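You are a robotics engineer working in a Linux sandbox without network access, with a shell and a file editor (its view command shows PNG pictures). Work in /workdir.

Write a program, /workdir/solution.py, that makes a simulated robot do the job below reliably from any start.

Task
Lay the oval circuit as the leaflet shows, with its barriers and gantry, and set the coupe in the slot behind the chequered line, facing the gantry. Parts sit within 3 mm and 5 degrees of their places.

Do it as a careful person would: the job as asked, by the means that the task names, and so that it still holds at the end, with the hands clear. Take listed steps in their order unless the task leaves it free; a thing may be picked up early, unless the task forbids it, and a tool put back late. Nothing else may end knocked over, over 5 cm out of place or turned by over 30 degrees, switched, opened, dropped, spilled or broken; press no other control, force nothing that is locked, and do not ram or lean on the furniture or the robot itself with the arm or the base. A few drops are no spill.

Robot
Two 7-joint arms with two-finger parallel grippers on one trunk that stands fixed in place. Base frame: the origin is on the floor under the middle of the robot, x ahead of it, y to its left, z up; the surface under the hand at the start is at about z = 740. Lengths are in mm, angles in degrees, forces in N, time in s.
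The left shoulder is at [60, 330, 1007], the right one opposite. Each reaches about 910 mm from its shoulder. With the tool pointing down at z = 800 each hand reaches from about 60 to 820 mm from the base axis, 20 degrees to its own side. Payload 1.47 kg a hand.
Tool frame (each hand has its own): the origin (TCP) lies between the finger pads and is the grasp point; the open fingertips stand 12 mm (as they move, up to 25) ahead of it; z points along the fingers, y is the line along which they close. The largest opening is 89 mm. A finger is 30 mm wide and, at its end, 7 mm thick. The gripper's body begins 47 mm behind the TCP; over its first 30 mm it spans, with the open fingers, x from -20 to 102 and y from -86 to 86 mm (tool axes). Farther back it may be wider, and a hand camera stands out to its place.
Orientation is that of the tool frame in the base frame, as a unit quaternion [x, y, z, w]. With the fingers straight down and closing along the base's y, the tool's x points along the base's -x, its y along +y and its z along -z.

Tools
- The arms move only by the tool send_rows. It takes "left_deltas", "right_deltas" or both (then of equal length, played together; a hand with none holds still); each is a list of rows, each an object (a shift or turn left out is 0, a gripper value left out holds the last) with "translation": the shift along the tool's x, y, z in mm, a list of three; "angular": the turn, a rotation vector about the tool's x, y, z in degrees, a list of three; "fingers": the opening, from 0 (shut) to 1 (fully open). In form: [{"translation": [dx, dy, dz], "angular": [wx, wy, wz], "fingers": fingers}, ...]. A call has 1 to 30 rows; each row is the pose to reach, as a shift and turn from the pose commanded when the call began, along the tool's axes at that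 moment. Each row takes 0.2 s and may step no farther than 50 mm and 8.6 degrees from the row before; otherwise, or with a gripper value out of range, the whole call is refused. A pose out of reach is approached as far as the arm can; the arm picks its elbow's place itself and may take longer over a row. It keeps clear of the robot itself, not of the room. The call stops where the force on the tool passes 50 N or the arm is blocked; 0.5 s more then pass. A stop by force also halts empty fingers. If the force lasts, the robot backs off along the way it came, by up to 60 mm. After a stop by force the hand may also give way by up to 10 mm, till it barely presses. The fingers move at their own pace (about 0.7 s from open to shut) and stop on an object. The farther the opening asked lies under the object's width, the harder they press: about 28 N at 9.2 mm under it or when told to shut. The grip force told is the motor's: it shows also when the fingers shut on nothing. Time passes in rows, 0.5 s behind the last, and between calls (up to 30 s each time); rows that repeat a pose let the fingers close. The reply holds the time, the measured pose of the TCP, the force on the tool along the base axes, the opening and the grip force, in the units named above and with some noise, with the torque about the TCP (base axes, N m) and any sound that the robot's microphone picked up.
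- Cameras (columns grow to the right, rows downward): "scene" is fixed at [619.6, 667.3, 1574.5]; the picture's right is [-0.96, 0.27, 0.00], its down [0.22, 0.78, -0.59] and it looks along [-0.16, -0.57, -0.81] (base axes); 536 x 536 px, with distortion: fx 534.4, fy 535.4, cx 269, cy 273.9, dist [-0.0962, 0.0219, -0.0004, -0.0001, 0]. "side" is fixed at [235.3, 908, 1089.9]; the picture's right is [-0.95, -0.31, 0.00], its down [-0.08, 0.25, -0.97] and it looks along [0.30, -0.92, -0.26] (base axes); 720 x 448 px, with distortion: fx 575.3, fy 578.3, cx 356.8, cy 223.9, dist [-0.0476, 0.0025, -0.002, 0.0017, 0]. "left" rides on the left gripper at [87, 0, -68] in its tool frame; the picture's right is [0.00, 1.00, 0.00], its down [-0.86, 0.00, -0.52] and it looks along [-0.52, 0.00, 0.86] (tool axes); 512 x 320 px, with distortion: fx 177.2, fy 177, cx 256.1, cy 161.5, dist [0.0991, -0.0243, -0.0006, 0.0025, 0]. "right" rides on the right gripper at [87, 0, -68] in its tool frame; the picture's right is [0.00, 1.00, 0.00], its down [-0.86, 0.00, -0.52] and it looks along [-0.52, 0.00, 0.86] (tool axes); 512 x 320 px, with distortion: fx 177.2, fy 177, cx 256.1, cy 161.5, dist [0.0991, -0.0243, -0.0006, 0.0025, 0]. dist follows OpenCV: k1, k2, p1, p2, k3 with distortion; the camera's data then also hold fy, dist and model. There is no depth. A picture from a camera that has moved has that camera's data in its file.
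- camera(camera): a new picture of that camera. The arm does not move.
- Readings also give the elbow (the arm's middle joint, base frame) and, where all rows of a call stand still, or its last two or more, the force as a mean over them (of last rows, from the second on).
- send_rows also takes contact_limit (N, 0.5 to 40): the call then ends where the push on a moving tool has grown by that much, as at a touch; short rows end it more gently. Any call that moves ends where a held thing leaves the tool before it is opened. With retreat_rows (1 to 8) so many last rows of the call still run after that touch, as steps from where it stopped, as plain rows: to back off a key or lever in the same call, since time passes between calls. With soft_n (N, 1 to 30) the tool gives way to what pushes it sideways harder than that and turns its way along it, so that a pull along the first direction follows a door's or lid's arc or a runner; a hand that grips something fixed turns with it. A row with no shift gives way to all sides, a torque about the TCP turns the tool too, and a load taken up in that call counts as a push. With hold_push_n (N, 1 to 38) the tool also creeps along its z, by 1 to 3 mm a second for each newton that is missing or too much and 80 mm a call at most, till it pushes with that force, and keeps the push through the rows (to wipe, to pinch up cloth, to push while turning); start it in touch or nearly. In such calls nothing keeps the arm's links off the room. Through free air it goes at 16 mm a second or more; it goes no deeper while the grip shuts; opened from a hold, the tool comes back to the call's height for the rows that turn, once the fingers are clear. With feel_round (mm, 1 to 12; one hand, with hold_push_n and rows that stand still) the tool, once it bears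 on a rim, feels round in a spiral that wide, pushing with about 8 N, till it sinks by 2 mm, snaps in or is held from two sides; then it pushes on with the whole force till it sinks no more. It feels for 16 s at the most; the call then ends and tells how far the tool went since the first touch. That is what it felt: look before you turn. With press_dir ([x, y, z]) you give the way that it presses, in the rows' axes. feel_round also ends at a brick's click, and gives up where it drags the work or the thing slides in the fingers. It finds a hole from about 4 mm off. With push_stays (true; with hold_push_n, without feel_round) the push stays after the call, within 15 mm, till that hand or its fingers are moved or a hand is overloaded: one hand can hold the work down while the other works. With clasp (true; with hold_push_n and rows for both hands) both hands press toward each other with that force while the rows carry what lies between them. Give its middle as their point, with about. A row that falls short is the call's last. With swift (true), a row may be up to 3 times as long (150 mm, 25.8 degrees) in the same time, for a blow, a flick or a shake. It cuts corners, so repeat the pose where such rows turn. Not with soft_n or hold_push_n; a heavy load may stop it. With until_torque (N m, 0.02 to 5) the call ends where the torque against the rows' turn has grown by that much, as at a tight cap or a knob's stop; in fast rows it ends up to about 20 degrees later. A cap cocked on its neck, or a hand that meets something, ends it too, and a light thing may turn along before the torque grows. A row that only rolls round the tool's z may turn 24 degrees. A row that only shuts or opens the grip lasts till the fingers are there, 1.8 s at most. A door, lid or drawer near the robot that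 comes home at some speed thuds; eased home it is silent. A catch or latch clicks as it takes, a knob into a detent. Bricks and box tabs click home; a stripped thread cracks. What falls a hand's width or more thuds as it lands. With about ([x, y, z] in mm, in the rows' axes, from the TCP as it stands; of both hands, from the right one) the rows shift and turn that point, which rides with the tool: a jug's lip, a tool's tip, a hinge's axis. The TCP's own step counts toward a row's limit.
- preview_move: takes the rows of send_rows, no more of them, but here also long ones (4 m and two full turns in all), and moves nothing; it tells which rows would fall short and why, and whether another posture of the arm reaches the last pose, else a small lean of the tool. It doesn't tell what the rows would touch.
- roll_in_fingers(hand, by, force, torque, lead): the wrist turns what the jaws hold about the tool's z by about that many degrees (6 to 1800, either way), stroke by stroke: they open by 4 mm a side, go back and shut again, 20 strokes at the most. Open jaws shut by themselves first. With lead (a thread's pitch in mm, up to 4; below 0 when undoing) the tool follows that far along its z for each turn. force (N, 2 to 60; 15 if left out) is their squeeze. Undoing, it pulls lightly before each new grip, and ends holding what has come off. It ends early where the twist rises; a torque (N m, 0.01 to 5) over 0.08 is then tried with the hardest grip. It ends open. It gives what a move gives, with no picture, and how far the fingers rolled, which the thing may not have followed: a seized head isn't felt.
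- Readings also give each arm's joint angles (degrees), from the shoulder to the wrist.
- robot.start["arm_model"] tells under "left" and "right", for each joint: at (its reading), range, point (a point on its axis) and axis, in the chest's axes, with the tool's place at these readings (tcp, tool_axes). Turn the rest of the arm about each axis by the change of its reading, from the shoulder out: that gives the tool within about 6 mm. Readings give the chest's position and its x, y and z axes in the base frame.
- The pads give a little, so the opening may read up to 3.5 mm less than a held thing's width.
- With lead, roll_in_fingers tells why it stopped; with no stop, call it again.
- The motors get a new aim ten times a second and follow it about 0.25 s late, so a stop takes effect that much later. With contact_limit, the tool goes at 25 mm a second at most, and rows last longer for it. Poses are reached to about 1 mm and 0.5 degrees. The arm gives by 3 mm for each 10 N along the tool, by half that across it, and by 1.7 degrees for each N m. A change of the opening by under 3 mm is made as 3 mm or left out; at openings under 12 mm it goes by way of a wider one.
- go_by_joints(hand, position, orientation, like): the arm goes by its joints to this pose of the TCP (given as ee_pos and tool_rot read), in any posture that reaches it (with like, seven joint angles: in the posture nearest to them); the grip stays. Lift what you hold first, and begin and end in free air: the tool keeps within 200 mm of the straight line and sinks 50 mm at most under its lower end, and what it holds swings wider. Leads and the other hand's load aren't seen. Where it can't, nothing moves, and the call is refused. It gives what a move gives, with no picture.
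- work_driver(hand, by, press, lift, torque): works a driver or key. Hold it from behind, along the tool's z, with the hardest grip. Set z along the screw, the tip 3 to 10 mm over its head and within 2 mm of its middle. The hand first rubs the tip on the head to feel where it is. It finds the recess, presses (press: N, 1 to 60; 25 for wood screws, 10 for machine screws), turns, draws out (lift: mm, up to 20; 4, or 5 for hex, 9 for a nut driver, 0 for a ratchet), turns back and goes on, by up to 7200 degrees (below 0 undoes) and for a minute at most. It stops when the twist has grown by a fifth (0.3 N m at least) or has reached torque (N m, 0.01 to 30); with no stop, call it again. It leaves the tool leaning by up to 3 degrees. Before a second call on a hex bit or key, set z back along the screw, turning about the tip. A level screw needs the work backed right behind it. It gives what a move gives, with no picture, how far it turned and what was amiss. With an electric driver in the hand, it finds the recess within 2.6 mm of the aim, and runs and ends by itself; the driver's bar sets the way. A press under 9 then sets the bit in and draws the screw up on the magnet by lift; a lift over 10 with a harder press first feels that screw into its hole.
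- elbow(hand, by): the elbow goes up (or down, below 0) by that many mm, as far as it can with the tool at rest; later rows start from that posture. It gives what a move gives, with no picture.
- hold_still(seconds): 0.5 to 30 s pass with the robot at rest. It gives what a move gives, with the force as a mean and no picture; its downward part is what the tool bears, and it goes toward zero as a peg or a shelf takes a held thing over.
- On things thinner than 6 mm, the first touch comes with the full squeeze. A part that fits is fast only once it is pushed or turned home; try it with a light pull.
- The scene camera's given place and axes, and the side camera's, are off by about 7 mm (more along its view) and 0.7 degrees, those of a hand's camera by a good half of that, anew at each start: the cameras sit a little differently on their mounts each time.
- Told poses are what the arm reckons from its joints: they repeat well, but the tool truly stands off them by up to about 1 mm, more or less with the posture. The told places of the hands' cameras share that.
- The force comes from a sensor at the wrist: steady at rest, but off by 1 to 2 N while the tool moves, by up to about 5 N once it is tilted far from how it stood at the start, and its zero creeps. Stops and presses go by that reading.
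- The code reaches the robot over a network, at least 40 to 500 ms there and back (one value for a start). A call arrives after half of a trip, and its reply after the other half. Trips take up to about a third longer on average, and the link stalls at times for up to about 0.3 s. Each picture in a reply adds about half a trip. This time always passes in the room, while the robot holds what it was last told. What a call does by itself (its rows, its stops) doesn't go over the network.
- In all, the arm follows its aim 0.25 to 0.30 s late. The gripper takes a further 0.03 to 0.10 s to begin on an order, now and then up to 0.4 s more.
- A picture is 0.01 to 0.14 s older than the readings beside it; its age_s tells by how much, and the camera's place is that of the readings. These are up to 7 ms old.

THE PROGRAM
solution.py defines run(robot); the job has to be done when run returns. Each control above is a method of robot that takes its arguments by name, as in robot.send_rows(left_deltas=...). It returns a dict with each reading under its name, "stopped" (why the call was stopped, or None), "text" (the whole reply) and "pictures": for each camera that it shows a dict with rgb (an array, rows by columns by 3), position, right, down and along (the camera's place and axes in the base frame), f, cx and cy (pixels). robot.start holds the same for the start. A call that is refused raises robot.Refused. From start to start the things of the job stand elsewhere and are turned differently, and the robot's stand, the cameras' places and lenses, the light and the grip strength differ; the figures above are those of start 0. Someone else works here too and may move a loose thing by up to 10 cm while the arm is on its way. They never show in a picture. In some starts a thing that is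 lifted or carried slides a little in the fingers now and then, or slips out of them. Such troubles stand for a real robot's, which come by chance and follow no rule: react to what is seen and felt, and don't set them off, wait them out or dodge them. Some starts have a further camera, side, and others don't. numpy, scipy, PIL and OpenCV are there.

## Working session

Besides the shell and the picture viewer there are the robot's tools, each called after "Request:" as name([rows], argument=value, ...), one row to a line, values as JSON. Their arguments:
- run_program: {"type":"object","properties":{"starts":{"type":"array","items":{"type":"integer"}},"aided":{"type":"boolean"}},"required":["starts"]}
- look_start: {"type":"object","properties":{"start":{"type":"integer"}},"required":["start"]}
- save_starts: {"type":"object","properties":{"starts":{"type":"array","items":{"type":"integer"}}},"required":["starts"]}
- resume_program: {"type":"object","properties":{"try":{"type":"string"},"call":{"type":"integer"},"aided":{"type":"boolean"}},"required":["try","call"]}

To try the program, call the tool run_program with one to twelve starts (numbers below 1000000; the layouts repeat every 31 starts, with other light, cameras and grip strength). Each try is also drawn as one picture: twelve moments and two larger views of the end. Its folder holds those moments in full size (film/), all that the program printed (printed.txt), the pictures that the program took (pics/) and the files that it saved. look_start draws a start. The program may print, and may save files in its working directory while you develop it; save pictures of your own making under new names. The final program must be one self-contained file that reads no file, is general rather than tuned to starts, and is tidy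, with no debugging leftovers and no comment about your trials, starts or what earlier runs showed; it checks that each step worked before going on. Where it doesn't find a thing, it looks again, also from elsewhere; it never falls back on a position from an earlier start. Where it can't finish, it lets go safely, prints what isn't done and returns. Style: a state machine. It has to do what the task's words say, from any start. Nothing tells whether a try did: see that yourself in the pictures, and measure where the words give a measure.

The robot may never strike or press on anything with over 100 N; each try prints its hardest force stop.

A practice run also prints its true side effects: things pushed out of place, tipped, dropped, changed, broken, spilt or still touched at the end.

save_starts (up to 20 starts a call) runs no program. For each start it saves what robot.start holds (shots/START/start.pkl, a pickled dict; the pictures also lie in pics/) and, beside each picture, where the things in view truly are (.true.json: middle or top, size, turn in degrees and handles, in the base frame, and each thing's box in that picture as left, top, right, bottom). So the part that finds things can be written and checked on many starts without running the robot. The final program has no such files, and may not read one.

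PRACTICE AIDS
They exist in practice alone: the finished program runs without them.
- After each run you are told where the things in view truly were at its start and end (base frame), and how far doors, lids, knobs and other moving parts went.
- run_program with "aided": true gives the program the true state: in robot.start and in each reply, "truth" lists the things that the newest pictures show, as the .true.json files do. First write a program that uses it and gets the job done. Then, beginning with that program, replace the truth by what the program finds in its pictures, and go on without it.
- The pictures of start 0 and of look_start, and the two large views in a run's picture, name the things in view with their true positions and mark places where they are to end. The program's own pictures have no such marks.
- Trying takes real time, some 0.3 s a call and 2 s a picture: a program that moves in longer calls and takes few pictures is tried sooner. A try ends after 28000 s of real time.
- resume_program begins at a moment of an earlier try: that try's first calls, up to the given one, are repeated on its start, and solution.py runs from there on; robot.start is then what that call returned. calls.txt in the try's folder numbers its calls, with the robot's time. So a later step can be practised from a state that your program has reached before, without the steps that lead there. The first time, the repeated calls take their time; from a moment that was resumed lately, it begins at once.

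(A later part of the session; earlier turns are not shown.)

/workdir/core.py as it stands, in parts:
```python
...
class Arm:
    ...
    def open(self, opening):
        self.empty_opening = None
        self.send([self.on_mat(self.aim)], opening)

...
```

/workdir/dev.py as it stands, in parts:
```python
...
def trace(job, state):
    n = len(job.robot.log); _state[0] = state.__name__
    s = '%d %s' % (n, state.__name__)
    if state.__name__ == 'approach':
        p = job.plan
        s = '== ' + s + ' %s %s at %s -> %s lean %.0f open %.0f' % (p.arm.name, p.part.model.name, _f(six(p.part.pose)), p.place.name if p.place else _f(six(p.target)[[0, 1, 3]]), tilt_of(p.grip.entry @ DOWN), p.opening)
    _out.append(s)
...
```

```bash
cd /workdir && cat tr.sh ts.sh tt.py; for k in 15 17; do echo "#### $k"; grep -E '==|TEST|SETBACK|LOSE|FORCED|search|no plan|retry|divert' runs/018_start$k/trace.txt | cut -c1-210; done
```

```text
#!/bin/bash
# tr.sh run from to : compact trace between call numbers
awk -v a=$2 -v b=${3:-9999} '/^== /{n=$2} /^[0-9]+ /{n=$1} n>=a && n<=b' runs/$1/trace.txt | grep -v '^[0-9]* \(grasp\|carry\|enter\|press_home\|release\|check\|choose\)$' | sed 's/-0\.00/0/g; s/0\.00/0/g' | cut -c1-150
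#!/bin/bash
# compact toppling trace
grep -E 'TEST|STAND|no plan|SETBACK|LOSE|recover|search|^== ' runs/$1/trace.txt | sed -E 's/-?0\.0+ /0 /g; s/\.[0-9]+//g; s/approach //; s/  +/ /g; s/ at / /' | cut -c1-120 | awk '/TEST/{if($0==p)next; p=$0}1'
"""tt.py run from to [word]: calls with tool pose (mat-ish frame) and truth of things whose name has word"""
import sys,pickle,numpy as np
from scipy.spatial.transform import Rotation as R
s,log=pickle.load(open(f'runs/{sys.argv[1]}/log.pkl','rb'))
b=[t for r in [s]+[r for _,_,r in log if isinstance(r,dict)] for t in r.get('truth') or [] if 'board' in t['name']][0]['centre']; b=np.array([b[0],b[1],746])
last=None
for i,(n,kw,r) in enumerate(log,1):
    if not int(sys.argv[2])<=i<=int(sys.argv[3]): continue
    if not isinstance(r,dict): print(i,n,'REFUSED',r[:100]); continue
    a=kw.get('camera') or kw.get('hand') or ('left' if 'left_deltas' in kw else 'right')
    if n=='camera':
        t=[(np.int32(np.array(t['centre'])-b).tolist(),int(t['yaw']),t['tilt']) for t in r.get('truth') or [] if len(sys.argv)>4 and sys.argv[4] in t['name']]
        print(i,'cam',t if t!=last else '='); last=t; continue
    e=(R.from_quat(r[a+'_tool_rot'])*R.from_euler('y',180,degrees=True)).as_euler('ZYX',degrees=True)
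    print(i,n[:2],a[0],len(kw.get(a+'_deltas',[])),(np.array(r[a+'_ee_pos'])-b).round(1),e.round(0),'o',r[a+'_opening'],'g',r[a+'_gripper_force'],'F',r[a+'_force'],(r['stopped'] or '')[:38], 'SOUND '+r['text'][r['text'].find('sound'):][:60] if 'sound' in r['text'] else '')
#### 15
== 18 approach right curve at [-65.8 186.3 -0.03 133.0 -0.01 0.01] -> far right curve lean 0 open 76
== 40 approach left curve at [-117.0 -53.7 0.01 -157.8 0.00 -0.02] -> far left curve lean 0 open 76
== 63 approach right curve at [-124.9 -315.0 0.01 -89.9 -0.01 -0.00] -> near right curve lean 0 open 76
== 88 approach left curve at [-144.8 387.2 0.00 -90.1 0.01 0.00] -> near left curve lean 0 open 76
== 111 approach right short straight at [-15.8 -354.0 0.02 17.4 -0.00 -0.01] -> right short straight lean 0 open 74
    LOSE short straight [-86.3 -68.1 30.6 -98.0 -0.08 -0.02]
    search short straight 1 2 15s [-72.5 -95.7 9.87 -101.8 0.53 0.41]
== 128 approach right short straight at [-72.5 -95.7 9.87 -101.8 0.53 0.41] -> right short straight lean 0 open 74
== 150 approach left short straight at [159.6 297.2 0.01 80.6 0.00 -0.01] -> left short straight lean 0 open 74
    TEST hollow
    no plan
    TEST arched
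== 185 approach right barrier at [115.6 -145.5 0.00 -132.8 0.00 0.00] -> [75.0 -200.0 -180.0] lean 0 open 21
    SETBACK the fingers did not get hold of it
    TEST arched
== 195 approach right barrier at [115.7 -145.5 0.00 -132.9 -0.00 0.00] -> [75.0 -200.0 -180.0] lean 0 open 21
    SETBACK the fingers did not get hold of it
    TEST arched
== 205 approach right barrier at [116.1 -145.8 -0.00 -132.4 -0.00 0.00] -> [125.0 -225.0 135.0] lean 0 open 21
    SETBACK the fingers did not get hold of it
    TEST arched
== 215 approach right barrier at [116.7 -145.8 0.00 -132.6 0.00 0.00] -> [125.0 -200.0 135.0] lean 0 open 21
    SETBACK the fingers did not get hold of it
    TEST None
    no plan
== 225 approach right barrier at [117.9 -146.7 -0.00 -132.5 -0.00 0.00] -> far right barrier lean 0 open 21
246 retry
266 retry
    SETBACK it did not go in
267 divert
== 292 approach right barrier at [101.6 -174.0 -0.00 44.6 -0.00 -0.00] -> far right barrier lean 0 open 21
    FORCED SLIP
    LOSE barrier [82.5 -162.9 30.6 44.2 -0.15 0.10]
    search barrier 1 2 1s [101.7 -174.4 0.00 44.0 -0.00 0.00]
== 309 approach right barrier at [101.7 -174.4 0.00 44.0 -0.00 0.00] -> far right barrier lean 0 open 21
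    FORCED SLIP
    LOSE barrier [70.7 -144.7 35.9 45.2 -0.23 -0.17]
    search barrier 1 2 9s [73.7 -155.0 1.20 54.0 -0.00 90.0]
== 326 approach right barrier at [73.7 -155.0 1.20 54.0 -0.00 90.0] -> [50.0 -225.0 0.00] lean 90 open 30
    LOSE barrier [53.8 -216.9 25.3 5.63 -0.12 90.1]
    search barrier 1 2 7s [49.3 -203.5 1.20 22.8 -0.00 90.0]
== 341 approach right barrier at [132.0 -408.3 0.01 -58.4 0.00 -0.00] -> far right barrier lean 0 open 21
== 363 approach left barrier at [142.5 403.1 -0.00 -157.3 0.00 -0.00] -> far left barrier lean 10 open 21
== 387 approach right barrier at [133.3 153.4 0.00 -89.9 -0.00 0.00] -> near right barrier lean 18 open 21
== 409 approach right barrier at [49.3 -203.5 1.20 22.8 -0.00 90.0] -> [50.0 -225.0 45.0] lean 55 open 30
== 424 approach right barrier at [44.4 -225.9 0.00 53.1 -0.00 -0.00] -> near left barrier lean 0 open 21
== 446 approach left gantry at [75.3 365.4 0.00 -0.06 0.00 0.00] -> gantry lean 20 open 74
    FORCED SLIP
    LOSE gantry [50.6 280.8 23.4 -18.1 -0.08 0.32]
    search gantry 1 2 1s [65.7 299.5 -0.00 5.13 -0.00 -0.00]
== 464 approach left gantry at [65.7 299.5 -0.00 5.13 -0.00 -0.00] -> gantry lean 20 open 74
== 487 approach right coupe at [75.4 -366.0 4.93 -90.2 0.12 0.44] -> coupe lean 8 open 51
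    LOSE coupe [44.3 -306.2 22.1 -90.1 0.06 -0.01]
    search coupe 1 2 2s [70.1 -353.9 6.25 -89.4 -2.98 1.78]
== 504 approach right coupe at [70.1 -353.9 6.25 -89.4 -2.98 1.78] -> coupe lean 8 open 51
    SETBACK the fingers did not get hold of it
== 513 approach right coupe at [69.7 -353.8 6.01 -89.3 -2.96 -0.34] -> coupe lean 8 open 51
    SETBACK the fingers did not get hold of it
== 523 approach right coupe at [65.6 -355.2 6.16 -92.2 -3.49 -0.75] -> coupe lean 8 open 51
#### 17
== 18 approach right short straight at [54.2 -151.9 0.01 123.3 -0.00 -0.01] -> [-25.0 -250.0 90.0] lean 0 open 74
== 34 approach right curve at [-134.9 -203.7 0.01 100.8 -0.00 0.00] -> far right curve lean 10 open 76
    LOSE curve [-30.2 -159.8 23.1 69.3 -0.14 -0.02]
    search curve 1 2 1s [-82.0 -179.7 0.01 84.3 -0.00 0.01]
== 50 approach right curve at [-82.0 -179.7 0.01 84.3 -0.00 0.01] -> far right curve lean 10 open 76
== 76 approach left short straight at [69.2 141.3 0.01 23.0 -0.00 -0.01] -> [75.0 250.0 -135.0] lean 0 open 74
== 94 approach left curve at [-28.8 315.3 0.00 -90.1 -0.00 0.01] -> far left curve lean 0 open 76
== 117 approach right curve at [-89.0 -425.9 0.42 -128.0 3.96 -3.21] -> near right curve lean 0 open 76
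    LOSE curve [-69.9 -125.2 27.9 -45.1 0.04 0.19]
    search curve 1 2 3s [-72.8 -106.4 4.86 -37.5 -3.84 5.34]
== 134 approach left curve at [-72.8 -106.4 4.86 -37.5 -3.84 5.34] -> near right curve lean 0 open 76
    LOSE short straight [-24.5 -249.9 -0.00 89.9 0.00 0.00]
    search short straight 1 2 1s [38.7 -257.5 0.02 91.6 0.00 -0.00]
== 142 approach left curve at [-72.8 -106.4 4.86 -37.5 -3.84 5.34] -> near right curve lean 0 open 76
== 165 approach left curve at [-158.8 300.4 0.05 -78.2 0.01 0.00] -> near left curve lean 0 open 76
== 188 approach left short straight at [75.6 249.8 -0.00 -135.1 -0.00 -0.00] -> right short straight lean 0 open 74
== 215 approach right short straight at [38.7 -257.5 0.02 91.6 0.00 -0.00] -> [-125.0 -225.0 -90.0] lean 0 open 74
== 233 approach left short straight at [-124.8 -224.3 0.02 -90.1 -0.00 -0.00] -> left short straight lean 0 open 74
    TEST hollow
    no plan
    TEST arched
    no plan
== 260 approach right barrier at [145.1 -398.4 0.00 82.5 0.00 -0.00] -> far right barrier lean 18 open 21
== 285 approach left barrier at [133.1 190.2 0.00 -90.0 -0.00 0.00] -> far left barrier lean 13 open 21
    LOSE barrier [129.4 185.5 24.3 -98.0 0.03 12.8]
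    search barrier 1 2 8s [131.9 184.1 1.20 -111.6 0.00 90.0]
== 302 approach left barrier at [126.9 346.1 0.00 -63.7 -0.00 0.00] -> far left barrier lean 18 open 21
== 325 approach right barrier at [151.7 -245.2 -0.00 -162.2 -0.00 0.00] -> near right barrier lean 20 open 21
== 348 approach left barrier at [131.9 184.1 1.20 -111.6 0.00 90.0] -> [125.0 250.0 135.0] lean 55 open 30
    SETBACK the fingers did not get hold of it
== 358 approach left barrier at [131.9 184.1 1.20 -111.5 0.00 90.0] -> [-75.0 225.0 180.0] lean 45 open 30
    SETBACK the fingers did not get hold of it
== 368 approach left barrier at [132.9 182.3 1.20 -115.3 0.00 90.0] -> [0.00 250.0 180.0] lean 55 open 20
== 373 approach left barrier at [131.3 170.2 1.19 -111.6 -0.00 90.0] -> [-50.0 250.0 180.0] lean 35 open 30
    SETBACK the fingers did not get hold of it
== 383 approach left barrier at [131.4 170.2 1.20 -111.7 0.00 90.0] -> [100.0 275.0 135.0] lean 45 open 30
    SETBACK the fingers did not get hold of it
== 393 approach left barrier at [128.5 171.1 1.19 -116.3 0.00 90.0] -> [100.0 275.0 135.0] lean 55 open 30
== 410 approach left barrier at [101.1 269.4 0.00 136.9 -0.00 0.00] -> near left barrier lean 0 open 21
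    LOSE barrier [100.9 269.4 23.2 136.9 -0.15 -0.03]
    search barrier 1 2 1s [98.4 268.7 -0.01 135.2 -0.00 -0.00]
== 426 approach left barrier at [98.4 268.7 -0.01 135.2 -0.00 -0.00] -> near left barrier lean 0 open 21
== 447 approach left gantry at [75.3 365.5 0.00 -0.10 0.00 0.00] -> gantry lean 10 open 74
    FORCED SLIP
    LOSE gantry [73.7 -35.2 37.7 -87.7 0.00 -0.23]
    search gantry 1 2 6s [67.8 -11.1 10.0 97.3 0.00 -0.00]
== 464 approach left gantry at [67.8 -11.1 10.0 97.3 0.00 -0.00] -> gantry lean 10 open 74
    FORCED SLIP
    LOSE gantry [67.1 -11.9 37.3 -82.8 -0.11 -0.16]
    search gantry 1 2 10s [67.0 -11.4 10.0 97.0 0.00 0.00]
== 480 approach left gantry at [67.0 -11.4 10.0 97.0 0.00 0.00] -> gantry lean 10 open 74
== 501 approach right coupe at [75.2 -366.1 4.98 -90.4 -0.31 -0.03] -> [-125.0 -175.0 135.0] lean 0 open 51
    LOSE coupe [-41.2 -297.1 22.0 -140.0 0.15 0.04]
    search coupe 1 2 2s [4.16 -322.3 1.29 -130.0 -3.03 0.37]
== 518 approach right coupe at [4.16 -322.3 1.29 -130.0 -3.03 0.37] -> [-125.0 -175.0 135.0] lean 0 open 51
== 534 approach left coupe at [-125.3 -175.9 1.18 135.0 -3.51 0.67] -> coupe lean 0 open 51
    FORCED SLIP
    LOSE coupe [-9.27 23.2 30.8 -90.0 -0.12 0.06]
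    search coupe 1 2 2s [-11.4 17.2 1.18 -89.8 -3.44 -0.65]
== 552 approach left coupe at [-11.4 17.2 1.18 -89.8 -3.44 -0.65] -> coupe lean 0 open 51
```

```bash
cd /workdir && python tt.py 018_start17 348 400 barrier | cut -c1-230; echo; python tt.py 018_start15 504 545 coupe | cut -c1-200
```

```text
348 cam [([-85, -140, 18], -44, 0), ([124, 187, 9], -112, 90), ([65, -139, 18], 46, 0), ([65, 141, 18], 134, 0)]
349 go r 0 [-310.1 -455.5  303.7] [25.  0. -0.] o 16.8 g 0.1 F [-0.3, -0.6, 0.5]  
350 go l 0 [108.5 235.9 157. ] [-86. -17.  31.] o 16.8 g 0.1 F [0.1, 1.2, 0.4]  
351 cam =
352 se l 13 [113.4 234.3  63.6] [-21. -35.  -1.] o 30.0 g 0.1 F [-0.1, 0.7, 0.3]  
353 cam =
354 se l 1 [116.9 234.1  57.5] [-22. -35.   0.] o 30.0 g 0.0 F [-0.1, 0.7, 0.4]  
355 se l 5 [129.9 228.   38.3] [-21. -35.  -0.] o 30.0 g 0.1 F [-0.1, 0.8, 0.3]  
356 se l 1 [129.7 228.2  38.2] [-21. -35.  -0.] o 0.0 g 22.9 F [-0.1, 0.8, 0.4]  
357 se l 1 [130.4 229.   38.5] [-21. -35.  -0.] o 30.0 g 0.2 F [-0.2, 0.7, 0.2]  
358 se l 3 [112.3 235.3  63.6] [-21. -35.  -0.] o 30.0 g 0.1 F [-0.1, 0.1, -0.2]  
359 se l 4 [112.9 234.9 158. ] [-22. -35.  -0.] o 30.0 g 0.0 F [-0.1, 0.9, -0.1]  
360 go l 0 [103.  238.7 172.6] [-134.   21.   41.] o 30.0 g 0.0 F [-0.4, 1.2, 0.4]  
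361 cam [([-85, -140, 18], -44, 0), ([126, 186, 9], -115, 90), ([65, -139, 18], 46, 0), ([65, 141, 18], 134, 0)]
362 se l 13 [107.8 235.8  59.7] [159.  45.   0.] o 30.0 g 0.1 F [-0.3, 1.1, 0.2]  
363 cam =
364 se l 1 [116.9 233.1  53.7] [155.  45.   0.] o 30.0 g 0.0 F [-0.7, 1.4, 0.3]  
365 se l 5 [132.3 225.7  36.6] [155.  45.   0.] o 30.0 g 0.0 F [-0.4, 0.7, 0.2]  
366 se l 1 [132.2 225.6  36.7] [155.  45.   0.] o 0.0 g 22.6 F [-0.4, 0.9, 0.5]  
367 se l 1 [132.7 226.2  38. ] [155.  45.   0.] o 30.0 g 0.1 F [1.1, 1.4, 2.4]  
368 se l 3 [110.7 235.2  58.3] [155.  45.   0.] o 30.0 g 0.2 F [-0.2, 0.4, -0.1]  
369 se l 4 [111.3 236.  172.5] [155.  45.   0.] o 30.0 g 0.0 F [-0.2, 0.8, 0.3]  
370 go l 0 [ 78.1 163.7 156.7] [-90. -17.  31.] o 30.0 g 0.1 F [0.0, 0.2, 0.1]  
371 cam [([-85, -140, 18], -44, 0), ([124, 173, 9], -112, 90), ([65, -139, 18], 46, 0), ([65, 141, 18], 134, 0)]
372 se l 13 [ 83.6 161.9  63.6] [-25. -35.   0.] o 19.9 g 0.1 F [0.0, 0.1, 0.3]  
373 cam =
374 se l 4 [ 83.9 161.5 157.1] [-25. -35.   0.] o 19.9 g 0.1 F [0.1, 0.6, 0.0]  
375 go l 0 [ 98.1 227.4 187.9] [-130.   24.   51.] o 19.9 g 0.0 F [0.0, 0.8, 0.2]  
376 cam =
377 se l 14 [104.1 223.3  53. ] [158.  55.  -0.] o 30.0 g 0.1 F [-0.6, 1.0, -0.1]  
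378 cam =
379 se l 1 [109.3 221.3  48.9] [158.  55.  -0.] o 30.0 g 0.0 F [-0.5, 0.7, 0.5]  
380 se l 5 [127.3 214.6  34.6] [158.  55.  -0.] o 30.0 g 0.1 F [-0.6, 0.5, 0.6]  
381 se l 1 [128.  214.5  35.8] [158.  55.  -0.] o 0.0 g 22.5 F [0.2, 1.4, 2.6]  
382 se l 1 [127.6 214.4  34.4] [158.  55.  -0.] o 30.0 g 0.1 F [-0.5, 0.9, -0.2]  
383 se l 3 [102.3 224.9  52.2] [158.  55.  -0.] o 30.0 g 0.1 F [-1.1, 0.4, 0.2]  
384 se l 5 [102.4 223.9 185.9] [158.  55.  -0.] o 30.0 g 0.1 F [-0.2, 0.3, 0.3]  
385 go l 0 [101.6 225.2 172.3] [-89. -21.  41.] o 30.0 g 0.1 F [-0.1, 0.8, -0.1]  
386 cam [([-85, -140, 18], -44, 0), ([121, 174, 9], -116, 90), ([65, -139, 18], 46, 0), ([65, 141, 18], 134, 0)]
387 se l 13 [107.4 222.5  59.6] [-22. -45.  -0.] o 30.0 g 0.1 F [-0.3, 1.0, 0.3]  
388 cam =
389 se l 1 [112.9 222.6  54. ] [-26. -45.   0.] o 30.0 g 0.2 F [-0.4, 0.6, 0.2]  
390 se l 5 [128.5 215.2  37.2] [-26. -45.   0.] o 30.0 g 0.0 F [-0.6, 0.9, 0.1]  
391 se l 1 [128.4 215.5  37.3] [-26. -45.   0.] o 0.0 g 21.8 F [-0.5, 0.9, 2.6]  
392 se l 1 [128.2 215.4  36.2] [-26. -45.   0.] o 30.0 g 0.0 F [-0.4, 0.6, 0.3]  
393 se l 3 [108.1 225.3  58.2] [-26. -45.   0.] o 30.0 g 0.1 F [-0.2, 0.7, 0.1]  
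394 se l 4 [108.5 225.2 172.1] [-26. -45.   0.] o 30.0 g 0.0 F [0.0, 0.7, 0.0]  
395 go l 0 [108.8 224.5 157. ] [-91. -17.  31.] o 30.0 g 0.0 F [0.1, 0.5, 0.0]  
396 cam [([-85, -140, 18], -44, 0), ([122, 177, 9], -118, 90), ([65, -139, 18], 46, 0), ([65, 141, 18], 134, 0)]
397 se l 13 [114.5 222.8  64.2] [-26. -35.  -0.] o 30.0 g 0.0 F [-0.1, 0.5, -0.3]  
398 cam =
399 se l 1 [119.5 224.2  58.4] [-28. -35.  -0.] o 30.0 g 0.0 F [-0.2, 0.6, 0.0]  
400 se l 5 [131.7 217.6  38.7] [-28. -35.  -0.] o 30.0 g 0.0 F [-0.2, 0.6, 0.4]  

504 cam [([70, -354, 15], -89, 3)]
505 go r 0 [  67.7 -355.   135.1] [151.  -1.  -5.] o 38.1 g 0.0 F [-0.3, -0.8, -0.9]  
506 cam =
507 se r 12 [  67.7 -353.9   69.4] [91. -5. -2.] o 50.7 g 0.1 F [-0.1, -0.6, -0.4]  
508 cam =
509 se r 1 [  69.6 -353.8   63. ] [91. -5.  1.] o 50.7 g 0.0 F [0.0, -0.7, -0.4]  
510 se r 5 [  70.1 -351.    38.8] [91. -5.  1.] o 50.7 g 0.0 F [-0.1, -0.8, -0.5]  
511 se r 1 [  71.  -352.    42.5] [91. -5.  1.] o 25.2 g 8.2 F [-0.2, -1.3, 5.0]  
512 se r 1 [  70.7 -351.8   42.4] [91. -5.  1.] o 50.3 g 0.1 F [-0.1, -0.7, -0.5]  
513 se r 3 [  68.1 -353.3   67.3] [90. -5.  1.] o 50.3 g 0.0 F [-0.1, -0.7, -0.7]  
514 se r 3 [  68.7 -353.6  134.1] [90. -5.  1.] o 50.3 g 0.1 F [-0.1, -0.8, -0.9]  
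515 go r 0 [  70.  -354.6  135.6] [-150.    2.   -5.] o 50.3 g 0.1 F [-0.1, -0.6, -0.4]  
516 cam [([66, -355, 15], -92, 3)]
517 se r 12 [  69.2 -354.1   69.6] [-89.   5.  -1.] o 50.3 g 0.0 F [0.0, -0.5, -0.4]  
518 cam =
519 se r 1 [  65.8 -354.6   63.2] [-92.   4.  -1.] o 50.3 g 0.1 F [0.1, -0.5, -0.4]  
520 se r 5 [  65.7 -352.6   38.9] [-92.   4.  -1.] o 50.3 g 0.0 F [0.1, -0.7, -0.3]  
521 se r 1 [  66.5 -353.2   41.7] [-92.   4.  -1.] o 25.5 g 10.1 F [-0.1, -1.2, 4.1]  
522 se r 1 [  66.1 -353.    41.6] [-92.   4.  -1.] o 50.7 g 0.1 F [-0.1, -0.7, -0.4]  
523 se r 3 [  64.1 -354.3   67.1] [-92.   4.  -1.] o 50.7 g 0.0 F [0.1, -0.7, -0.6]  
524 se r 3 [  63.9 -353.9  135.6] [-92.   4.  -1.] o 50.7 g 0.0 F [-0.1, -0.5, -0.6]  
525 go r 0 [  66.1 -341.6  136. ] [-153.   -7.   10.] o 50.7 g 0.1 F [0.1, -0.6, -0.6]  
526 cam [([65, -355, 15], -90, 3)]
527 se r 12 [  65.4 -343.    70.4] [-92. -12.  -1.] o 50.7 g 0.0 F [-0.2, -0.7, -0.1]  
528 cam =
529 se r 1 [  64.3 -345.4   62.8] [-90. -12.  -0.] o 50.7 g 0.2 F [0.1, -0.5, -0.3]  
530 se r 5 [  64.1 -350.1   39.1] [-90. -12.  -0.] o 50.7 g 0.0 F [-0.2, -0.4, -0.2]  
531 se r 1 [  63.8 -349.8   39.3] [-90. -12.  -0.] o 31.6 g 20.9 F [-0.1, -0.5, -0.3]  
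532 cam =
533 se r 23 [-10.8  26.3  64.2] [-90.  -8.   0.] o 31.6 g 21.1 F [-0.1, -0.3, 0.0]  
534 cam [([-10, 23, 39], -90, 1)]
535 se r 11 [74.5 17.4 50.6] [-90.  -8.  -0.] o 31.6 g 21.1 F [0.0, -0.9, -0.3]  
536 cam [([75, 14, 26], -89, 1)]
537 se r 2 [70.3 16.  51.7] [-90.  -5.   0.] o 31.6 g 21.6 F [-0.2, -0.5, -0.6]  
538 se r 6 [70.6 16.6 46.5] [-90.  -5.  -0.] o 31.6 g 21.4 F [-0.1, -0.5, -0.6] stopped in row 6 (right hand): the for 
539 se r 1 [70.5 16.2 50. ] [-90.  -5.  -0.] o 31.6 g 20.9 F [-0.1, -0.4, -0.7]  
540 se r 2 [74.6 16.3 49.5] [-90.  -5.  -0.] o 31.6 g 21.7 F [0.0, -0.3, -0.5]  
541 se r 4 [75.1 16.3 43.4] [-90.  -5.  -0.] o 31.6 g 21.0 F [0.2, -0.5, -0.4]  
542 se r 2 [75.  18.4 43.6] [-90.  -8.  -0.] o 31.6 g 21.5 F [0.7, -0.7, 1.3]  
543 se r 3 [74.9 18.6 43.6] [-90.  -8.  -0.] o 31.6 g 21.4 F [0.0, -0.6, 0.6] stopped in row 3 (right hand): the for 
544 se r 1 [74.3 17.9 43.3] [-90.  -8.  -0.] o 37.7 g 0.1 F [-0.1, -0.3, -0.3]  
545 se r 3 [74.6 22.3 75.3] [-90.  -8.  -0.] o 37.7 g 0.1 F [0.0, -0.5, -0.3]  
```

```bash
cd /workdir && ./tr.sh 018_start15 225 310; python tt.py 018_start15 225 245 barrier | cut -c1-220
```

```text
    TEST None
    no plan
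== 225 approach right barrier at [117.9 -146.7 0 -132.5 0 0] -> far right barrier lean 0 open 21
    refresh barrier 0.95 [0.03 1.23 0 0 0 -0.18]
    examine barrier 0.93 1318 [118.8 -147.5 0 -132.6 0 0] [0 1.22 0 0 0 -0.18]
    hold 3.70 0.95 654 [-0.05 0 1.17 0 -0.14 0] [-0.74 -0.49 0 0 0 0.32]
    path 39 36.00
    load 0.73 643 [1.01 -0.14 -1.80 -0.10 0.19 -0.59] px 0.85
    host far right curve 0.92 6430 [0.31 -0.11 0] [0.31 -0.43 0.03]
    load 0.88 651 [0.79 -0.12 -1.38 -0.45 0.26 -0.31] px 0.65
    host far right curve 0.92 7350 [-0.10 0.02 -0.05] [0.21 -0.41 -0.02]
    peck [0 0] [0.15 0.13 2.75] [0.35 0.13 2.65] True 0
    peck [-0.50 -0.25] [-0.85 -0.17 2.75] [-0.95 -0.57 -3.45] False 0.10
    seat [-0.66 -0.50 2.93 0.21 -0.11 -0.06] [-0.10 -0.30 0.30] True
246 retry
    load 0.88 652 [0.77 -0.15 -1.20 -0.14 0.05 -0.46] px 0.54
    host far right curve 0.92 7300 [0.30 0.24 -0.11] [0.51 -0.18 -0.13]
    peck [0 0] [-0.56 -0.17 2.50] [-0.56 -0.67 1.30] True 0.40
    peck [0.25 0.25] [0.37 0.28 2.72] [0.27 0.38 0.82] True -0.60
    peck [0.75 -0.50] [1.03 -0.77 2.80] [1.31 -0.52 2.50] True 0.10
    peck [-0.75 0.50] [-0.86 -0.07 2.70] [-0.46 -0.27 -3.00] False 0.10
    seat [0.21 0.09 2.90 0.15 -0.13 -0.06] [-0.30 -0.40 0.10] True
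266 retry
    SETBACK it did not go in
267 divert
    path 7 36.41
268 set_down
    examine barrier 0.92 1242 [101.6 -174.0 0 44.6 0 0] [1.52 -0.02 0 0 0 -0.33]
275 review
    refresh coupe 0.69 [-0.01 -0.06 0 0 0 0.10]
    refresh barrier 0.95 [-0.16 0.10 0 0 0 0.16]
    refresh coupe 0.66 [-0.06 0.02 0 0 0 -0.25]
    refresh barrier 0.97 [-0.02 -0.11 0 0 0 -0.01]
    refresh barrier 0.97 [-0.11 0.11 0 0 0 -0.03]
    refresh gantry 0.88 [-0.10 0.09 0 0 0 -0.21]
    refresh barrier 0.92 [0.24 -0.35 0 0 0 -0.09]
    refresh gantry 0.89 [0.07 -0.05 0 0 0 0.15]
    refresh barrier 0.96 [0.16 -0.12 0 0 0 0.11]
    refresh barrier 0.97 [-0.08 0.04 0 0 0 -0.04]
== 292 approach right barrier at [101.6 -174.0 0 44.6 0 0] -> far right barrier lean 0 open 21
    refresh barrier 0.96 [0.03 -0.04 0 0 0 0.01]
    examine barrier 0.95 1325 [101.6 -174.0 0 44.6 0 0] [0 -0.01 0 0 0 0.01]
    hold 3.70 0.94 651 [-0.19 0 0.07 0 -0.06 0] [-0.36 0.29 0 0 0 -0.58]
    path 8 36.00
    FORCED SLIP
302 recover
    LOSE barrier [82.5 -162.9 30.6 44.2 -0.15 0.10]
304 look_for_missing
    search barrier 1 2 1s [101.7 -174.4 0 44.0 0 0]
== 309 approach right barrier at [101.7 -174.4 0 44.0 0 0] -> far right barrier lean 0 open 21
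    refresh barrier 0.96 [0.03 -0.05 0 0 0 -0.05]
    examine barrier 0.91 1324 [101.7 -174.5 0 44.0 0 0] [-0.04 -0.04 0 0 0 -0.06]
225 se r 3 [ 116.6 -146.8   68.5] [-133.   -1.    0.] o 20.7 g 0.1 F [0.0, -0.2, -0.3]  
226 se r 3 [ 117.7 -146.   136.4] [-132.   -0.    0.] o 20.7 g 0.1 F [-0.2, -0.1, -0.2]  
227 go r 0 [ 116.8 -146.4  134.9] [167.  -0.   0.] o 20.7 g 0.1 F [-0.3, 0.0, -0.4]  
228 cam [([124, -152, 8], -133, 0), ([140, 153, 8], -90, 0), ([138, -404, 8], -58, 0), ([145, 396, 8], -157, 0)]
229 se r 12 [ 118.2 -146.    61.4] [-132.   -0.   -0.] o 20.7 g 0.1 F [0.1, -0.2, 0.3]  
230 cam =
231 se r 1 [ 119.  -147.6   53.5] [-132.   -0.   -0.] o 20.7 g 0.1 F [0.1, -0.2, 0.0]  
232 se r 5 [ 119.2 -147.8   29. ] [-132.   -0.   -0.] o 20.7 g 0.0 F [0.2, -0.2, 0.0]  
233 se r 1 [ 118.8 -147.7   29. ] [-132.   -0.   -0.] o 3.7 g 19.7 F [-0.2, -0.2, 0.3]  
234 cam =
235 se r 26 [  75.5 -145.1   56.6] [101.   0.   0.] o 3.7 g 18.9 F [0.0, -0.1, -0.3]  
236 se r 13 [  69.4 -143.9   62. ] [45.  0.  0.] o 3.7 g 20.0 F [0.0, -0.1, -0.1]  
237 cam [([65, -138, 41], 45, 0), ([140, 153, 8], -90, 0), ([138, -404, 8], -58, 0), ([145, 396, 8], -157, 0)]
238 se r 2 [  70.3 -144.2   47.5] [45.  0.  0.] o 3.7 g 19.8 F [-0.1, -0.2, 0.0]  
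239 cam [([66, -138, 26], 45, 0), ([140, 153, 8], -90, 0), ([138, -404, 8], -58, 0), ([145, 396, 8], -157, 0)]
240 se r 1 [  70.4 -144.    47.1] [45.  0.  0.] o 3.7 g 19.9 F [0.0, -0.2, 0.3]  
241 se r 4 [  70.6 -144.    47. ] [45.  0.  0.] o 3.7 g 19.4 F [0.0, -0.1, 0.0] stopped in row 3 (right hand): the for 
242 se r 1 [  70.6 -143.9   47. ] [45.  0.  0.] o 3.7 g 19.8 F [-0.1, -0.1, -0.1]  
243 se r 1 [  69.4 -144.3   47.1] [45.  0.  0.] o 3.7 g 20.1 F [0.1, -0.1, -0.1]  
244 se r 4 [  69.3 -144.7   40.9] [45.  0.  0.] o 3.7 g 19.9 F [-0.2, -0.3, 0.1]  
245 se r 1 [  69.3 -144.8   41. ] [45.  0.  0.] o 3.7 g 19.6 F [-0.1, -0.2, -0.1]  
```

```bash
cd /workdir && python tt.py 018_start15 244 268 barrier | cut -c1-180; grep -n -B8 -A3 'retry' runs/018_start24/trace.txt | cut -c1-160; grep -h 'seat' runs/018_start*/trace.txt | awk '{print $4}' | sort -n | awk '{a[NR]=$1} END{print a[1],a[int(NR*.1)],a[int(NR*.5)],a[int(NR*.9)],a[int(NR*.97)],a[NR]}'
```

```text
244 se r 4 [  69.3 -144.7   40.9] [45.  0.  0.] o 3.7 g 19.9 F [-0.2, -0.3, 0.1]  
245 se r 1 [  69.3 -144.8   41. ] [45.  0.  0.] o 3.7 g 19.6 F [-0.1, -0.2, -0.1]  
246 se r 6 [  69.7 -144.8   39.3] [45.  0.  0.] o 3.7 g 20.1 F [-0.1, -0.3, 0.3] stopped in row 5 (right hand): the for 
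247 se r 3 [  69.2 -145.    48.1] [45.  1. -0.] o 3.7 g 19.5 F [-0.1, -0.2, -0.3]  
248 se r 1 [  69.6 -143.9   47.8] [45.  0. -0.] o 3.7 g 19.9 F [-0.1, -0.3, -0.1]  
249 cam [([66, -138, 27], 45, 0), ([140, 153, 8], -90, 0), ([138, -404, 8], -58, 0), ([145, 396, 8], -157, 0)]
250 se r 1 [  70.1 -142.9   47.2] [45.  0.  0.] o 3.7 g 19.8 F [-0.2, -0.6, 0.6]  
251 se r 1 [  69.6 -144.    46.9] [45.  0.  0.] o 3.7 g 19.8 F [-0.1, -0.3, -0.1]  
252 se r 4 [  69.6 -144.5   45.7] [45.  0.  0.] o 3.7 g 19.9 F [-0.3, -0.6, 0.4] stopped in row 4 (right hand): the for 
253 se r 1 [  69.8 -144.4   46.7] [45.  0.  0.] o 3.7 g 19.4 F [-0.1, -0.3, -0.3]  
254 se r 1 [  70.6 -143.3   47.1] [45.  1. -0.] o 3.7 g 19.6 F [-1.3, -1.6, 0.8]  
255 se r 4 [  70.5 -143.2   45.2] [45.  1. -0.] o 3.7 g 19.9 F [-0.3, -1.1, -0.6] stopped in row 4 (right hand): the for 
256 se r 1 [  70.7 -143.1   47.6] [45.  0.  0.] o 3.7 g 19.5 F [-0.2, -0.2, -0.2]  
257 se r 1 [  71.5 -143.5   47.4] [44.  0.  0.] o 3.7 g 19.9 F [-0.1, -0.2, -0.2]  
258 se r 1 [  71.2 -144.6   47.2] [44.  0.  0.] o 3.7 g 19.7 F [-0.2, -0.1, -0.2]  
259 se r 4 [  71.5 -144.4   46.9] [44. -0.  0.] o 3.7 g 19.6 F [-0.2, -0.2, 0.1] stopped in row 2 (right hand): the for 
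260 se r 1 [  71.6 -144.4   46.9] [44.  0.  0.] o 3.7 g 19.2 F [-0.1, -0.1, 0.0]  
261 se r 1 [  68.6 -143.8   47.1] [45.  0.  0.] o 3.7 g 19.8 F [0.6, -0.7, -0.1]  
262 se r 1 [  68.9 -142.5   46.9] [45.  0.  0.] o 3.7 g 19.6 F [-0.1, -0.4, 0.5]  
263 se r 1 [  69.3 -143.9   47.1] [45.  0.  0.] o 3.7 g 19.6 F [-0.1, 0.0, -0.2]  
264 se r 4 [  69.7 -144.1   41.4] [45.  0.  0.] o 3.7 g 19.7 F [0.0, -0.4, 0.1]  
265 se r 1 [  69.7 -144.1   41.4] [45.  0.  0.] o 3.7 g 19.2 F [0.0, -0.3, -0.2]  
266 se r 6 [  69.8 -143.8   39.3] [45.  0.  0.] o 3.7 g 19.7 F [-0.3, -0.4, 0.1] stopped in row 5 (right hand): the for 
267 se r 3 [  69.7 -143.5   48.8] [45. -0. -0.] o 3.7 g 18.8 F [-0.3, -0.3, -0.6]  
268 se r 7 [  99.4 -173.9   50. ] [45. -0. -0.] o 3.7 g 19.8 F [0.0, -0.2, -0.4]  
188-    load 0.92 668 [1.16 -0.09 0.06 -0.16 -2.97 -0.38] px 1.52
189-    host far right curve 0.93 6855 [0.02 -0.01 -0.04] [0.18 0.15 -0.17]
190-218 enter
191-    load 0.94 665 [1.34 -0.06 0.32 -0.04 -3.25 -0.39] px 1.55
192-    host far right curve 0.93 8089 [-0.00 -0.01 0.01] [0.18 0.14 -0.16]
193-    peck [0.00 0.00] [0.03 0.18 1.92] [0.23 0.28 -2.28] False 0.30
194-222 press_home
195-    seat [0.52 0.10 5.36 -0.21 -0.21 0.08] [-0.40 0.30 0.50] True
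196:224 retry
197-225 enter
198-    load 0.94 658 [1.05 0.00 0.19 0.29 -2.65 -0.28] px 1.25
199-    host far right curve 0.94 8021 [0.03 -0.06 0.11] [0.21 0.08 -0.06]
200-    peck [0.00 0.00] [-0.23 0.07 2.57] [-0.02 0.27 -3.03] False 0.00
201-229 press_home
202-    seat [0.15 0.31 4.32 0.29 0.42 -0.41] [-0.30 0.20 0.40] True
203:231 retry
204-    SETBACK it did not go in
205-232 divert
206-232 carry
-1.03 -0.33 0.20 0.89 1.86 5.36
```

```bash
cd /workdir && cat > g1.py <<'EOF'
import sys,glob,pickle,re,numpy as np
from scipy.spatial.transform import Rotation as R
for d in sorted(glob.glob('runs/01[4-9]_start*')+glob.glob('runs/02*_start*')):
    try: s,log=pickle.load(open(d+'/log.pkl','rb')); tr=open(d+'/trace.txt').read().split('\n')
    except Exception: continue
    cur=None
    for l in tr:
        if l.startswith('=='): cur=l
        m=re.match(r'(\d+) grasp',l)
        if m and 'coupe at' in cur:
            n=int(m.group(1)); a=cur.split()[3]
            t=[t for e in log[:n] if e[0]=='camera' for t in e[2].get('truth') or [] if 'coupe' in t['name']]
            if not t: continue
            t=t[-1]
            r0,r1=log[n+1][2],log[n+2][2]
            M=R.from_quat(r0[a+'_tool_rot']).as_matrix()
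            p=np.array(r0[a+'_ee_pos'])+M[:,2]*24.5
            c=R.from_euler('z',t['yaw'],degrees=True).as_matrix()
            print(d[5:],n,a[0],'tip',(c.T@(p-t['centre'])+[0,0,8]).round(1),'lean',np.degrees(np.arcsin((c.T@M[:,2])[0])).round(0),'tilt',t['tilt'],'z',t['centre'][2],'rise %.1f'%(r1[a+'_ee_pos'][2]-r0[a+'_ee_pos'][2]),'o',r1[a+'_opening'],'Fz',r1[a+'_force'][2])
EOF
python g1.py
```

```text
014_start0 358 r tip [-3.7  0.4  9.4] lean -8.0 tilt 0 z 759.0 rise 1.7 o 30.8 Fz 3.3
014_start0 378 l tip [-1.1 -0.3  8.2] lean 11.0 tilt 3 z 756.0 rise 0.1 o 32.1 Fz 0.2
014_start1 327 r tip [-4.1 -0.5  7.8] lean -0.0 tilt 8 z 758.0 rise -0.3 o 31.3 Fz -0.5
014_start10 303 r tip [-3.7 -1.3  6.7] lean -9.0 tilt 8 z 757.0 rise 0.2 o 31.9 Fz 0.5
014_start10 322 l tip [-4.6  0.2  7.8] lean -4.0 tilt 3 z 756.0 rise 3.4 o 25.2 Fz 4.3
014_start10 332 l tip [0.2 0.8 7.9] lean 12.0 tilt 3 z 756.0 rise 0.4 o 31.7 Fz 0.9
014_start11 336 r tip [-4.2 -0.1  9.1] lean -8.0 tilt 0 z 759.0 rise 0.3 o 31.4 Fz 0.8
014_start12 362 r tip [-2.6  0.1  7.3] lean -0.0 tilt 0 z 759.0 rise 0.0 o 31.9 Fz 0.6
014_start12 381 l tip [-3.5  0.2  8.7] lean -4.0 tilt 3 z 756.0 rise 3.4 o 25.3 Fz 5.8
014_start12 391 l tip [-0.4  0.5  8. ] lean 12.0 tilt 3 z 756.0 rise 1.5 o 31.5 Fz 2.9
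014_start13 397 r tip [-7.1  0.4 11.4] lean -16.0 tilt 0 z 759.0 rise 0.0 o 30.7 Fz 0.1
014_start3 316 r tip [-4.6  0.3  7.9] lean -4.0 tilt 3 z 761.0 rise 4.0 o 25.2 Fz 7.4
014_start3 326 r tip [-3.8 -0.8  7.7] lean -5.0 tilt 3 z 761.0 rise 4.6 o 24.8 Fz 7.2
014_start3 336 r tip [-0.3 -0.3  8.2] lean 11.0 tilt 3 z 761.0 rise 0.0 o 31.9 Fz 0.3
014_start4 380 r tip [-4.8 -0.7  8.8] lean -8.0 tilt 0 z 759.0 rise 2.9 o 30.4 Fz 5.2
014_start4 396 r tip [-4.4 -0.3  8.3] lean -4.0 tilt 3 z 756.0 rise 3.8 o 25.2 Fz 6.5
014_start4 411 r tip [-4.5 -1.1  8. ] lean -5.0 tilt 3 z 756.0 rise 0.2 o 31.2 Fz 0.1
014_start5 323 r tip [-5.4  0.3  9.6] lean -8.0 tilt 0 z 759.0 rise 0.0 o 31.2 Fz -0.2
014_start6 352 r tip [-3.7  0.6  9.8] lean -7.0 tilt 0 z 759.0 rise 2.9 o 30.4 Fz 5.5
014_start8 334 r tip [-6.3 -0.2 11.8] lean -16.0 tilt 0 z 759.0 rise 0.1 o 30.8 Fz 0.6
014_start9 317 r tip [-6.3 -0.2 11.3] lean -16.0 tilt 0 z 759.0 rise 0.3 o 30.8 Fz -0.4
014_start9 339 l tip [-0.9 -0.3  9. ] lean 11.0 tilt 3 z 756.0 rise -0.1 o 31.6 Fz 0.2
017_start2 97 r tip [  1.4 -14.3   5.3] lean 10.0 tilt 14 z 757.0 rise 0.2 o 70.8 Fz 0.7
017_start2 118 r tip [ 3.6  0.1 15.8] lean 55.0 tilt 166 z 755.0 rise 0.0 o 32.3 Fz 0.5
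017_start6 75 r tip [12.1  0.5 17. ] lean 55.0 tilt 0 z 759.0 rise -0.1 o 31.7 Fz -0.3
017_start6 98 l tip [ 3.5  2.4 16.2] lean 59.0 tilt 166 z 755.0 rise 0.2 o 32.5 Fz 0.0
017_start6 132 l tip [ -0.8 -16.9   7.9] lean 3.0 tilt 3 z 756.0 rise -0.1 o 70.5 Fz 0.3
017_start6 154 r tip [ 4.7 -1.4 16.1] lean 58.0 tilt 166 z 755.0 rise 0.1 o 32.5 Fz 0.3
017_start7 72 r tip [11.6  0.2 16. ] lean 55.0 tilt 0 z 759.0 rise 0.4 o 31.6 Fz -0.1
017_start7 94 r tip [-5.2 -0.7  6.6] lean 0.0 tilt 166 z 755.0 rise 0.4 o 32.8 Fz 0.4
017_start7 109 r tip [ 3.5 -0.3 15.9] lean 58.0 tilt 166 z 755.0 rise 0.2 o 32.3 Fz -0.1
018_start14 444 r tip [-4.1 -0.   8.6] lean -8.0 tilt 0 z 759.0 rise 0.4 o 31.3 Fz 1.8
018_start14 462 l tip [-4.4  0.3  7.7] lean -1.0 tilt 6 z 764.0 rise 0.3 o 31.3 Fz 1.4
018_start15 492 r tip [-4.4  0.6  9.2] lean -8.0 tilt 0 z 759.0 rise 1.0 o 30.9 Fz 3.2
018_start15 508 r tip [-5.2 -0.1  7.4] lean -5.0 tilt 3 z 761.0 rise 3.7 o 25.2 Fz 5.0
018_start15 518 r tip [-4.3 -0.8  7.5] lean -4.0 tilt 3 z 761.0 rise 2.8 o 25.5 Fz 4.1
018_start15 528 r tip [ 0.1 -1.1  8.1] lean 12.0 tilt 3 z 761.0 rise 0.2 o 31.6 Fz -0.3
018_start16 365 r tip [-2.1 -0.4  7.7] lean 5.0 tilt 14 z 754.0 rise 0.4 o 31.6 Fz 1.3
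018_start16 383 r tip [-8.3 -2.   7.3] lean -2.0 tilt 15 z 761.0 rise 0.2 o 31.6 Fz 0.6
018_start17 506 r tip [-1.5  0.1  7.6] lean 0.0 tilt 0 z 759.0 rise 0.3 o 31.7 Fz 2.5
018_start17 522 r tip [-2.   0.5  6.1] lean 4.0 tilt 3 z 756.0 rise 0.3 o 31.9 Fz 0.7
018_start17 539 l tip [0.3 0.  6.6] lean 4.0 tilt 3 z 756.0 rise 0.5 o 31.7 Fz 1.3
018_start17 556 l tip [-3.5 -1.2  5.9] lean 4.0 tilt 3 z 756.0 rise 0.3 o 31.7 Fz 0.9
018_start18 439 r tip [-2.1  0.9  5.9] lean 1.0 tilt 4 z 759.0 rise 0.9 o 32.0 Fz 0.4
018_start18 456 r tip [-0.9  1.   5.7] lean 16.0 tilt 15 z 760.0 rise 0.1 o 32.0 Fz 0.3
018_start19 449 r tip [-2.2  0.3  7.8] lean 0.0 tilt 0 z 759.0 rise -0.1 o 31.9 Fz -0.1
018_start19 466 r tip [-4.   0.1  8.9] lean -11.0 tilt 3 z 763.0 rise -0.1 o 31.3 Fz -0.2
018_start20 384 r tip [-2.8 -0.6  7.5] lean -0.0 tilt 0 z 759.0 rise 0.2 o 31.9 Fz -0.5
018_start20 402 l tip [-1.6 -0.4  5.8] lean 4.0 tilt 3 z 756.0 rise -0.1 o 31.9 Fz -0.3
018_start21 390 r tip [-5.9  0.5 10.2] lean -16.0 tilt 0 z 759.0 rise 0.4 o 31.2 Fz -0.7
018_start22 400 r tip [-1.9 -0.2  6.5] lean 0.0 tilt 0 z 759.0 rise -0.1 o 31.8 Fz 0.7
018_start22 417 r tip [-6.2 -0.3  8.8] lean -12.0 tilt 3 z 756.0 rise -1.0 o 31.1 Fz -0.4
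018_start23 344 r tip [-4.8  0.3  7.6] lean -8.0 tilt 0 z 759.0 rise 0.4 o 31.7 Fz 0.7
018_start24 424 r tip [-3.3  0.6  8. ] lean -0.0 tilt 0 z 759.0 rise 0.0 o 32.0 Fz 0.1
018_start24 441 l tip [-0.8 -0.   7.9] lean 12.0 tilt 3 z 756.0 rise 0.0 o 32.0 Fz -0.7
018_start24 457 l tip [-0.8 -0.8  8.4] lean 12.0 tilt 3 z 756.0 rise 0.2 o 32.0 Fz -0.7
018_start26 397 r tip [-3.  -0.5  6. ] lean 0.0 tilt 5 z 759.0 rise 0.0 o 32.0 Fz 0.8
018_start26 414 l tip [-2.  -0.2  5.4] lean 3.0 tilt 3 z 756.0 rise -0.4 o 32.0 Fz 0.6
018_start26 431 l tip [-4.1 -0.2  5.2] lean 12.0 tilt 20 z 773.0 rise 0.4 o 31.2 Fz 1.4
```

```bash
cd /workdir && for d in runs/017_start* runs/018_start*; do awk -v d=${d#runs/} '/^== /{ if(c) print d, c, "|", r; c=""; r="ok"; if ($0 ~ /barrier at .* -?90\.[0-9]\] ->/ ) c=$0 } /SETBACK|LOSE/{ if(c) r=r" "$1" "$2" "$3" "$4" "$5" "$6} /examine/{if(c) e=$0} END{if(c) print d,c,"|",r}' $d/trace.txt; done | sed -E 's/approach //; s/-?0\.00/0/g' | cut -c1-190
```

```text
017_start2 == 62 left barrier at [93.5 202.7 1.20 58.9 0 90.0] -> [-100.0 175.0 45.0] lean 90 open 30 | ok
017_start2 == 77 left barrier at [-99.8 175.3 1.20 45.6 0 90.0] -> [-100.0 150.0 45.0] lean 55 open 30 | ok
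018_start14 == 293 right barrier at [99.9 -290.2 16.1 -2.67 0 -90.0] -> [75.0 -275.0 180.0] lean 90 open 34 | ok
018_start15 == 326 right barrier at [73.7 -155.0 1.20 54.0 0 90.0] -> [50.0 -225.0 0] lean 90 open 30 | ok LOSE barrier [53.8 -216.9 25.3 5.63
018_start15 == 409 right barrier at [49.3 -203.5 1.20 22.8 0 90.0] -> [50.0 -225.0 45.0] lean 55 open 30 | ok
018_start16 == 281 left barrier at [88.4 235.9 16.1 39.5 0 -90.0] -> [75.0 250.0 135.0] lean 90 open 34 | ok
018_start17 == 348 left barrier at [131.9 184.1 1.20 -111.6 0 90.0] -> [125.0 250.0 135.0] lean 55 open 30 | ok SETBACK the fingers did not get
018_start17 == 358 left barrier at [131.9 184.1 1.20 -111.5 0 90.0] -> [-75.0 225.0 180.0] lean 45 open 30 | ok SETBACK the fingers did not get
018_start17 == 368 left barrier at [132.9 182.3 1.20 -115.3 0 90.0] -> [0 250.0 180.0] lean 55 open 20 | ok
018_start17 == 373 left barrier at [131.3 170.2 1.19 -111.6 0 90.0] -> [-50.0 250.0 180.0] lean 35 open 30 | ok SETBACK the fingers did not get
018_start17 == 383 left barrier at [131.4 170.2 1.20 -111.7 0 90.0] -> [100.0 275.0 135.0] lean 45 open 30 | ok SETBACK the fingers did not get
018_start17 == 393 left barrier at [128.5 171.1 1.19 -116.3 0 90.0] -> [100.0 275.0 135.0] lean 55 open 30 | ok
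018_start19 == 280 left barrier at [48.8 310.9 16.1 -175.4 0 -90.0] -> [50.0 300.0 0] lean 90 open 34 | ok
018_start19 == 335 right barrier at [-17.1 -223.5 1.20 -129.1 0 90.0] -> [-25.0 -225.0 180.0] lean 55 open 30 | ok SETBACK the fingers did not get
018_start19 == 344 right barrier at [-16.9 -223.3 1.20 -129.3 0 90.0] -> [-25.0 -225.0 180.0] lean 45 open 30 | ok LOSE barrier [-16.9 -223.3 1.20 -129.3
018_start19 == 351 right barrier at [-16.7 -222.2 1.20 -111.3 0 90.0] -> [0 -225.0 180.0] lean 45 open 30 | ok
018_start20 == 269 left barrier at [117.1 207.0 16.1 43.5 0 -90.0] -> [125.0 200.0 -90.0] lean 90 open 34 | ok
018_start20 == 310 left barrier at [-181.8 279.9 1.20 -90.3 0 90.0] -> [75.0 250.0 -90.0] lean 90 open 30 | ok
018_start26 == 299 left barrier at [13.5 310.3 16.1 38.6 0 -90.0] -> [25.0 300.0 -90.0] lean 90 open 34 | ok
```

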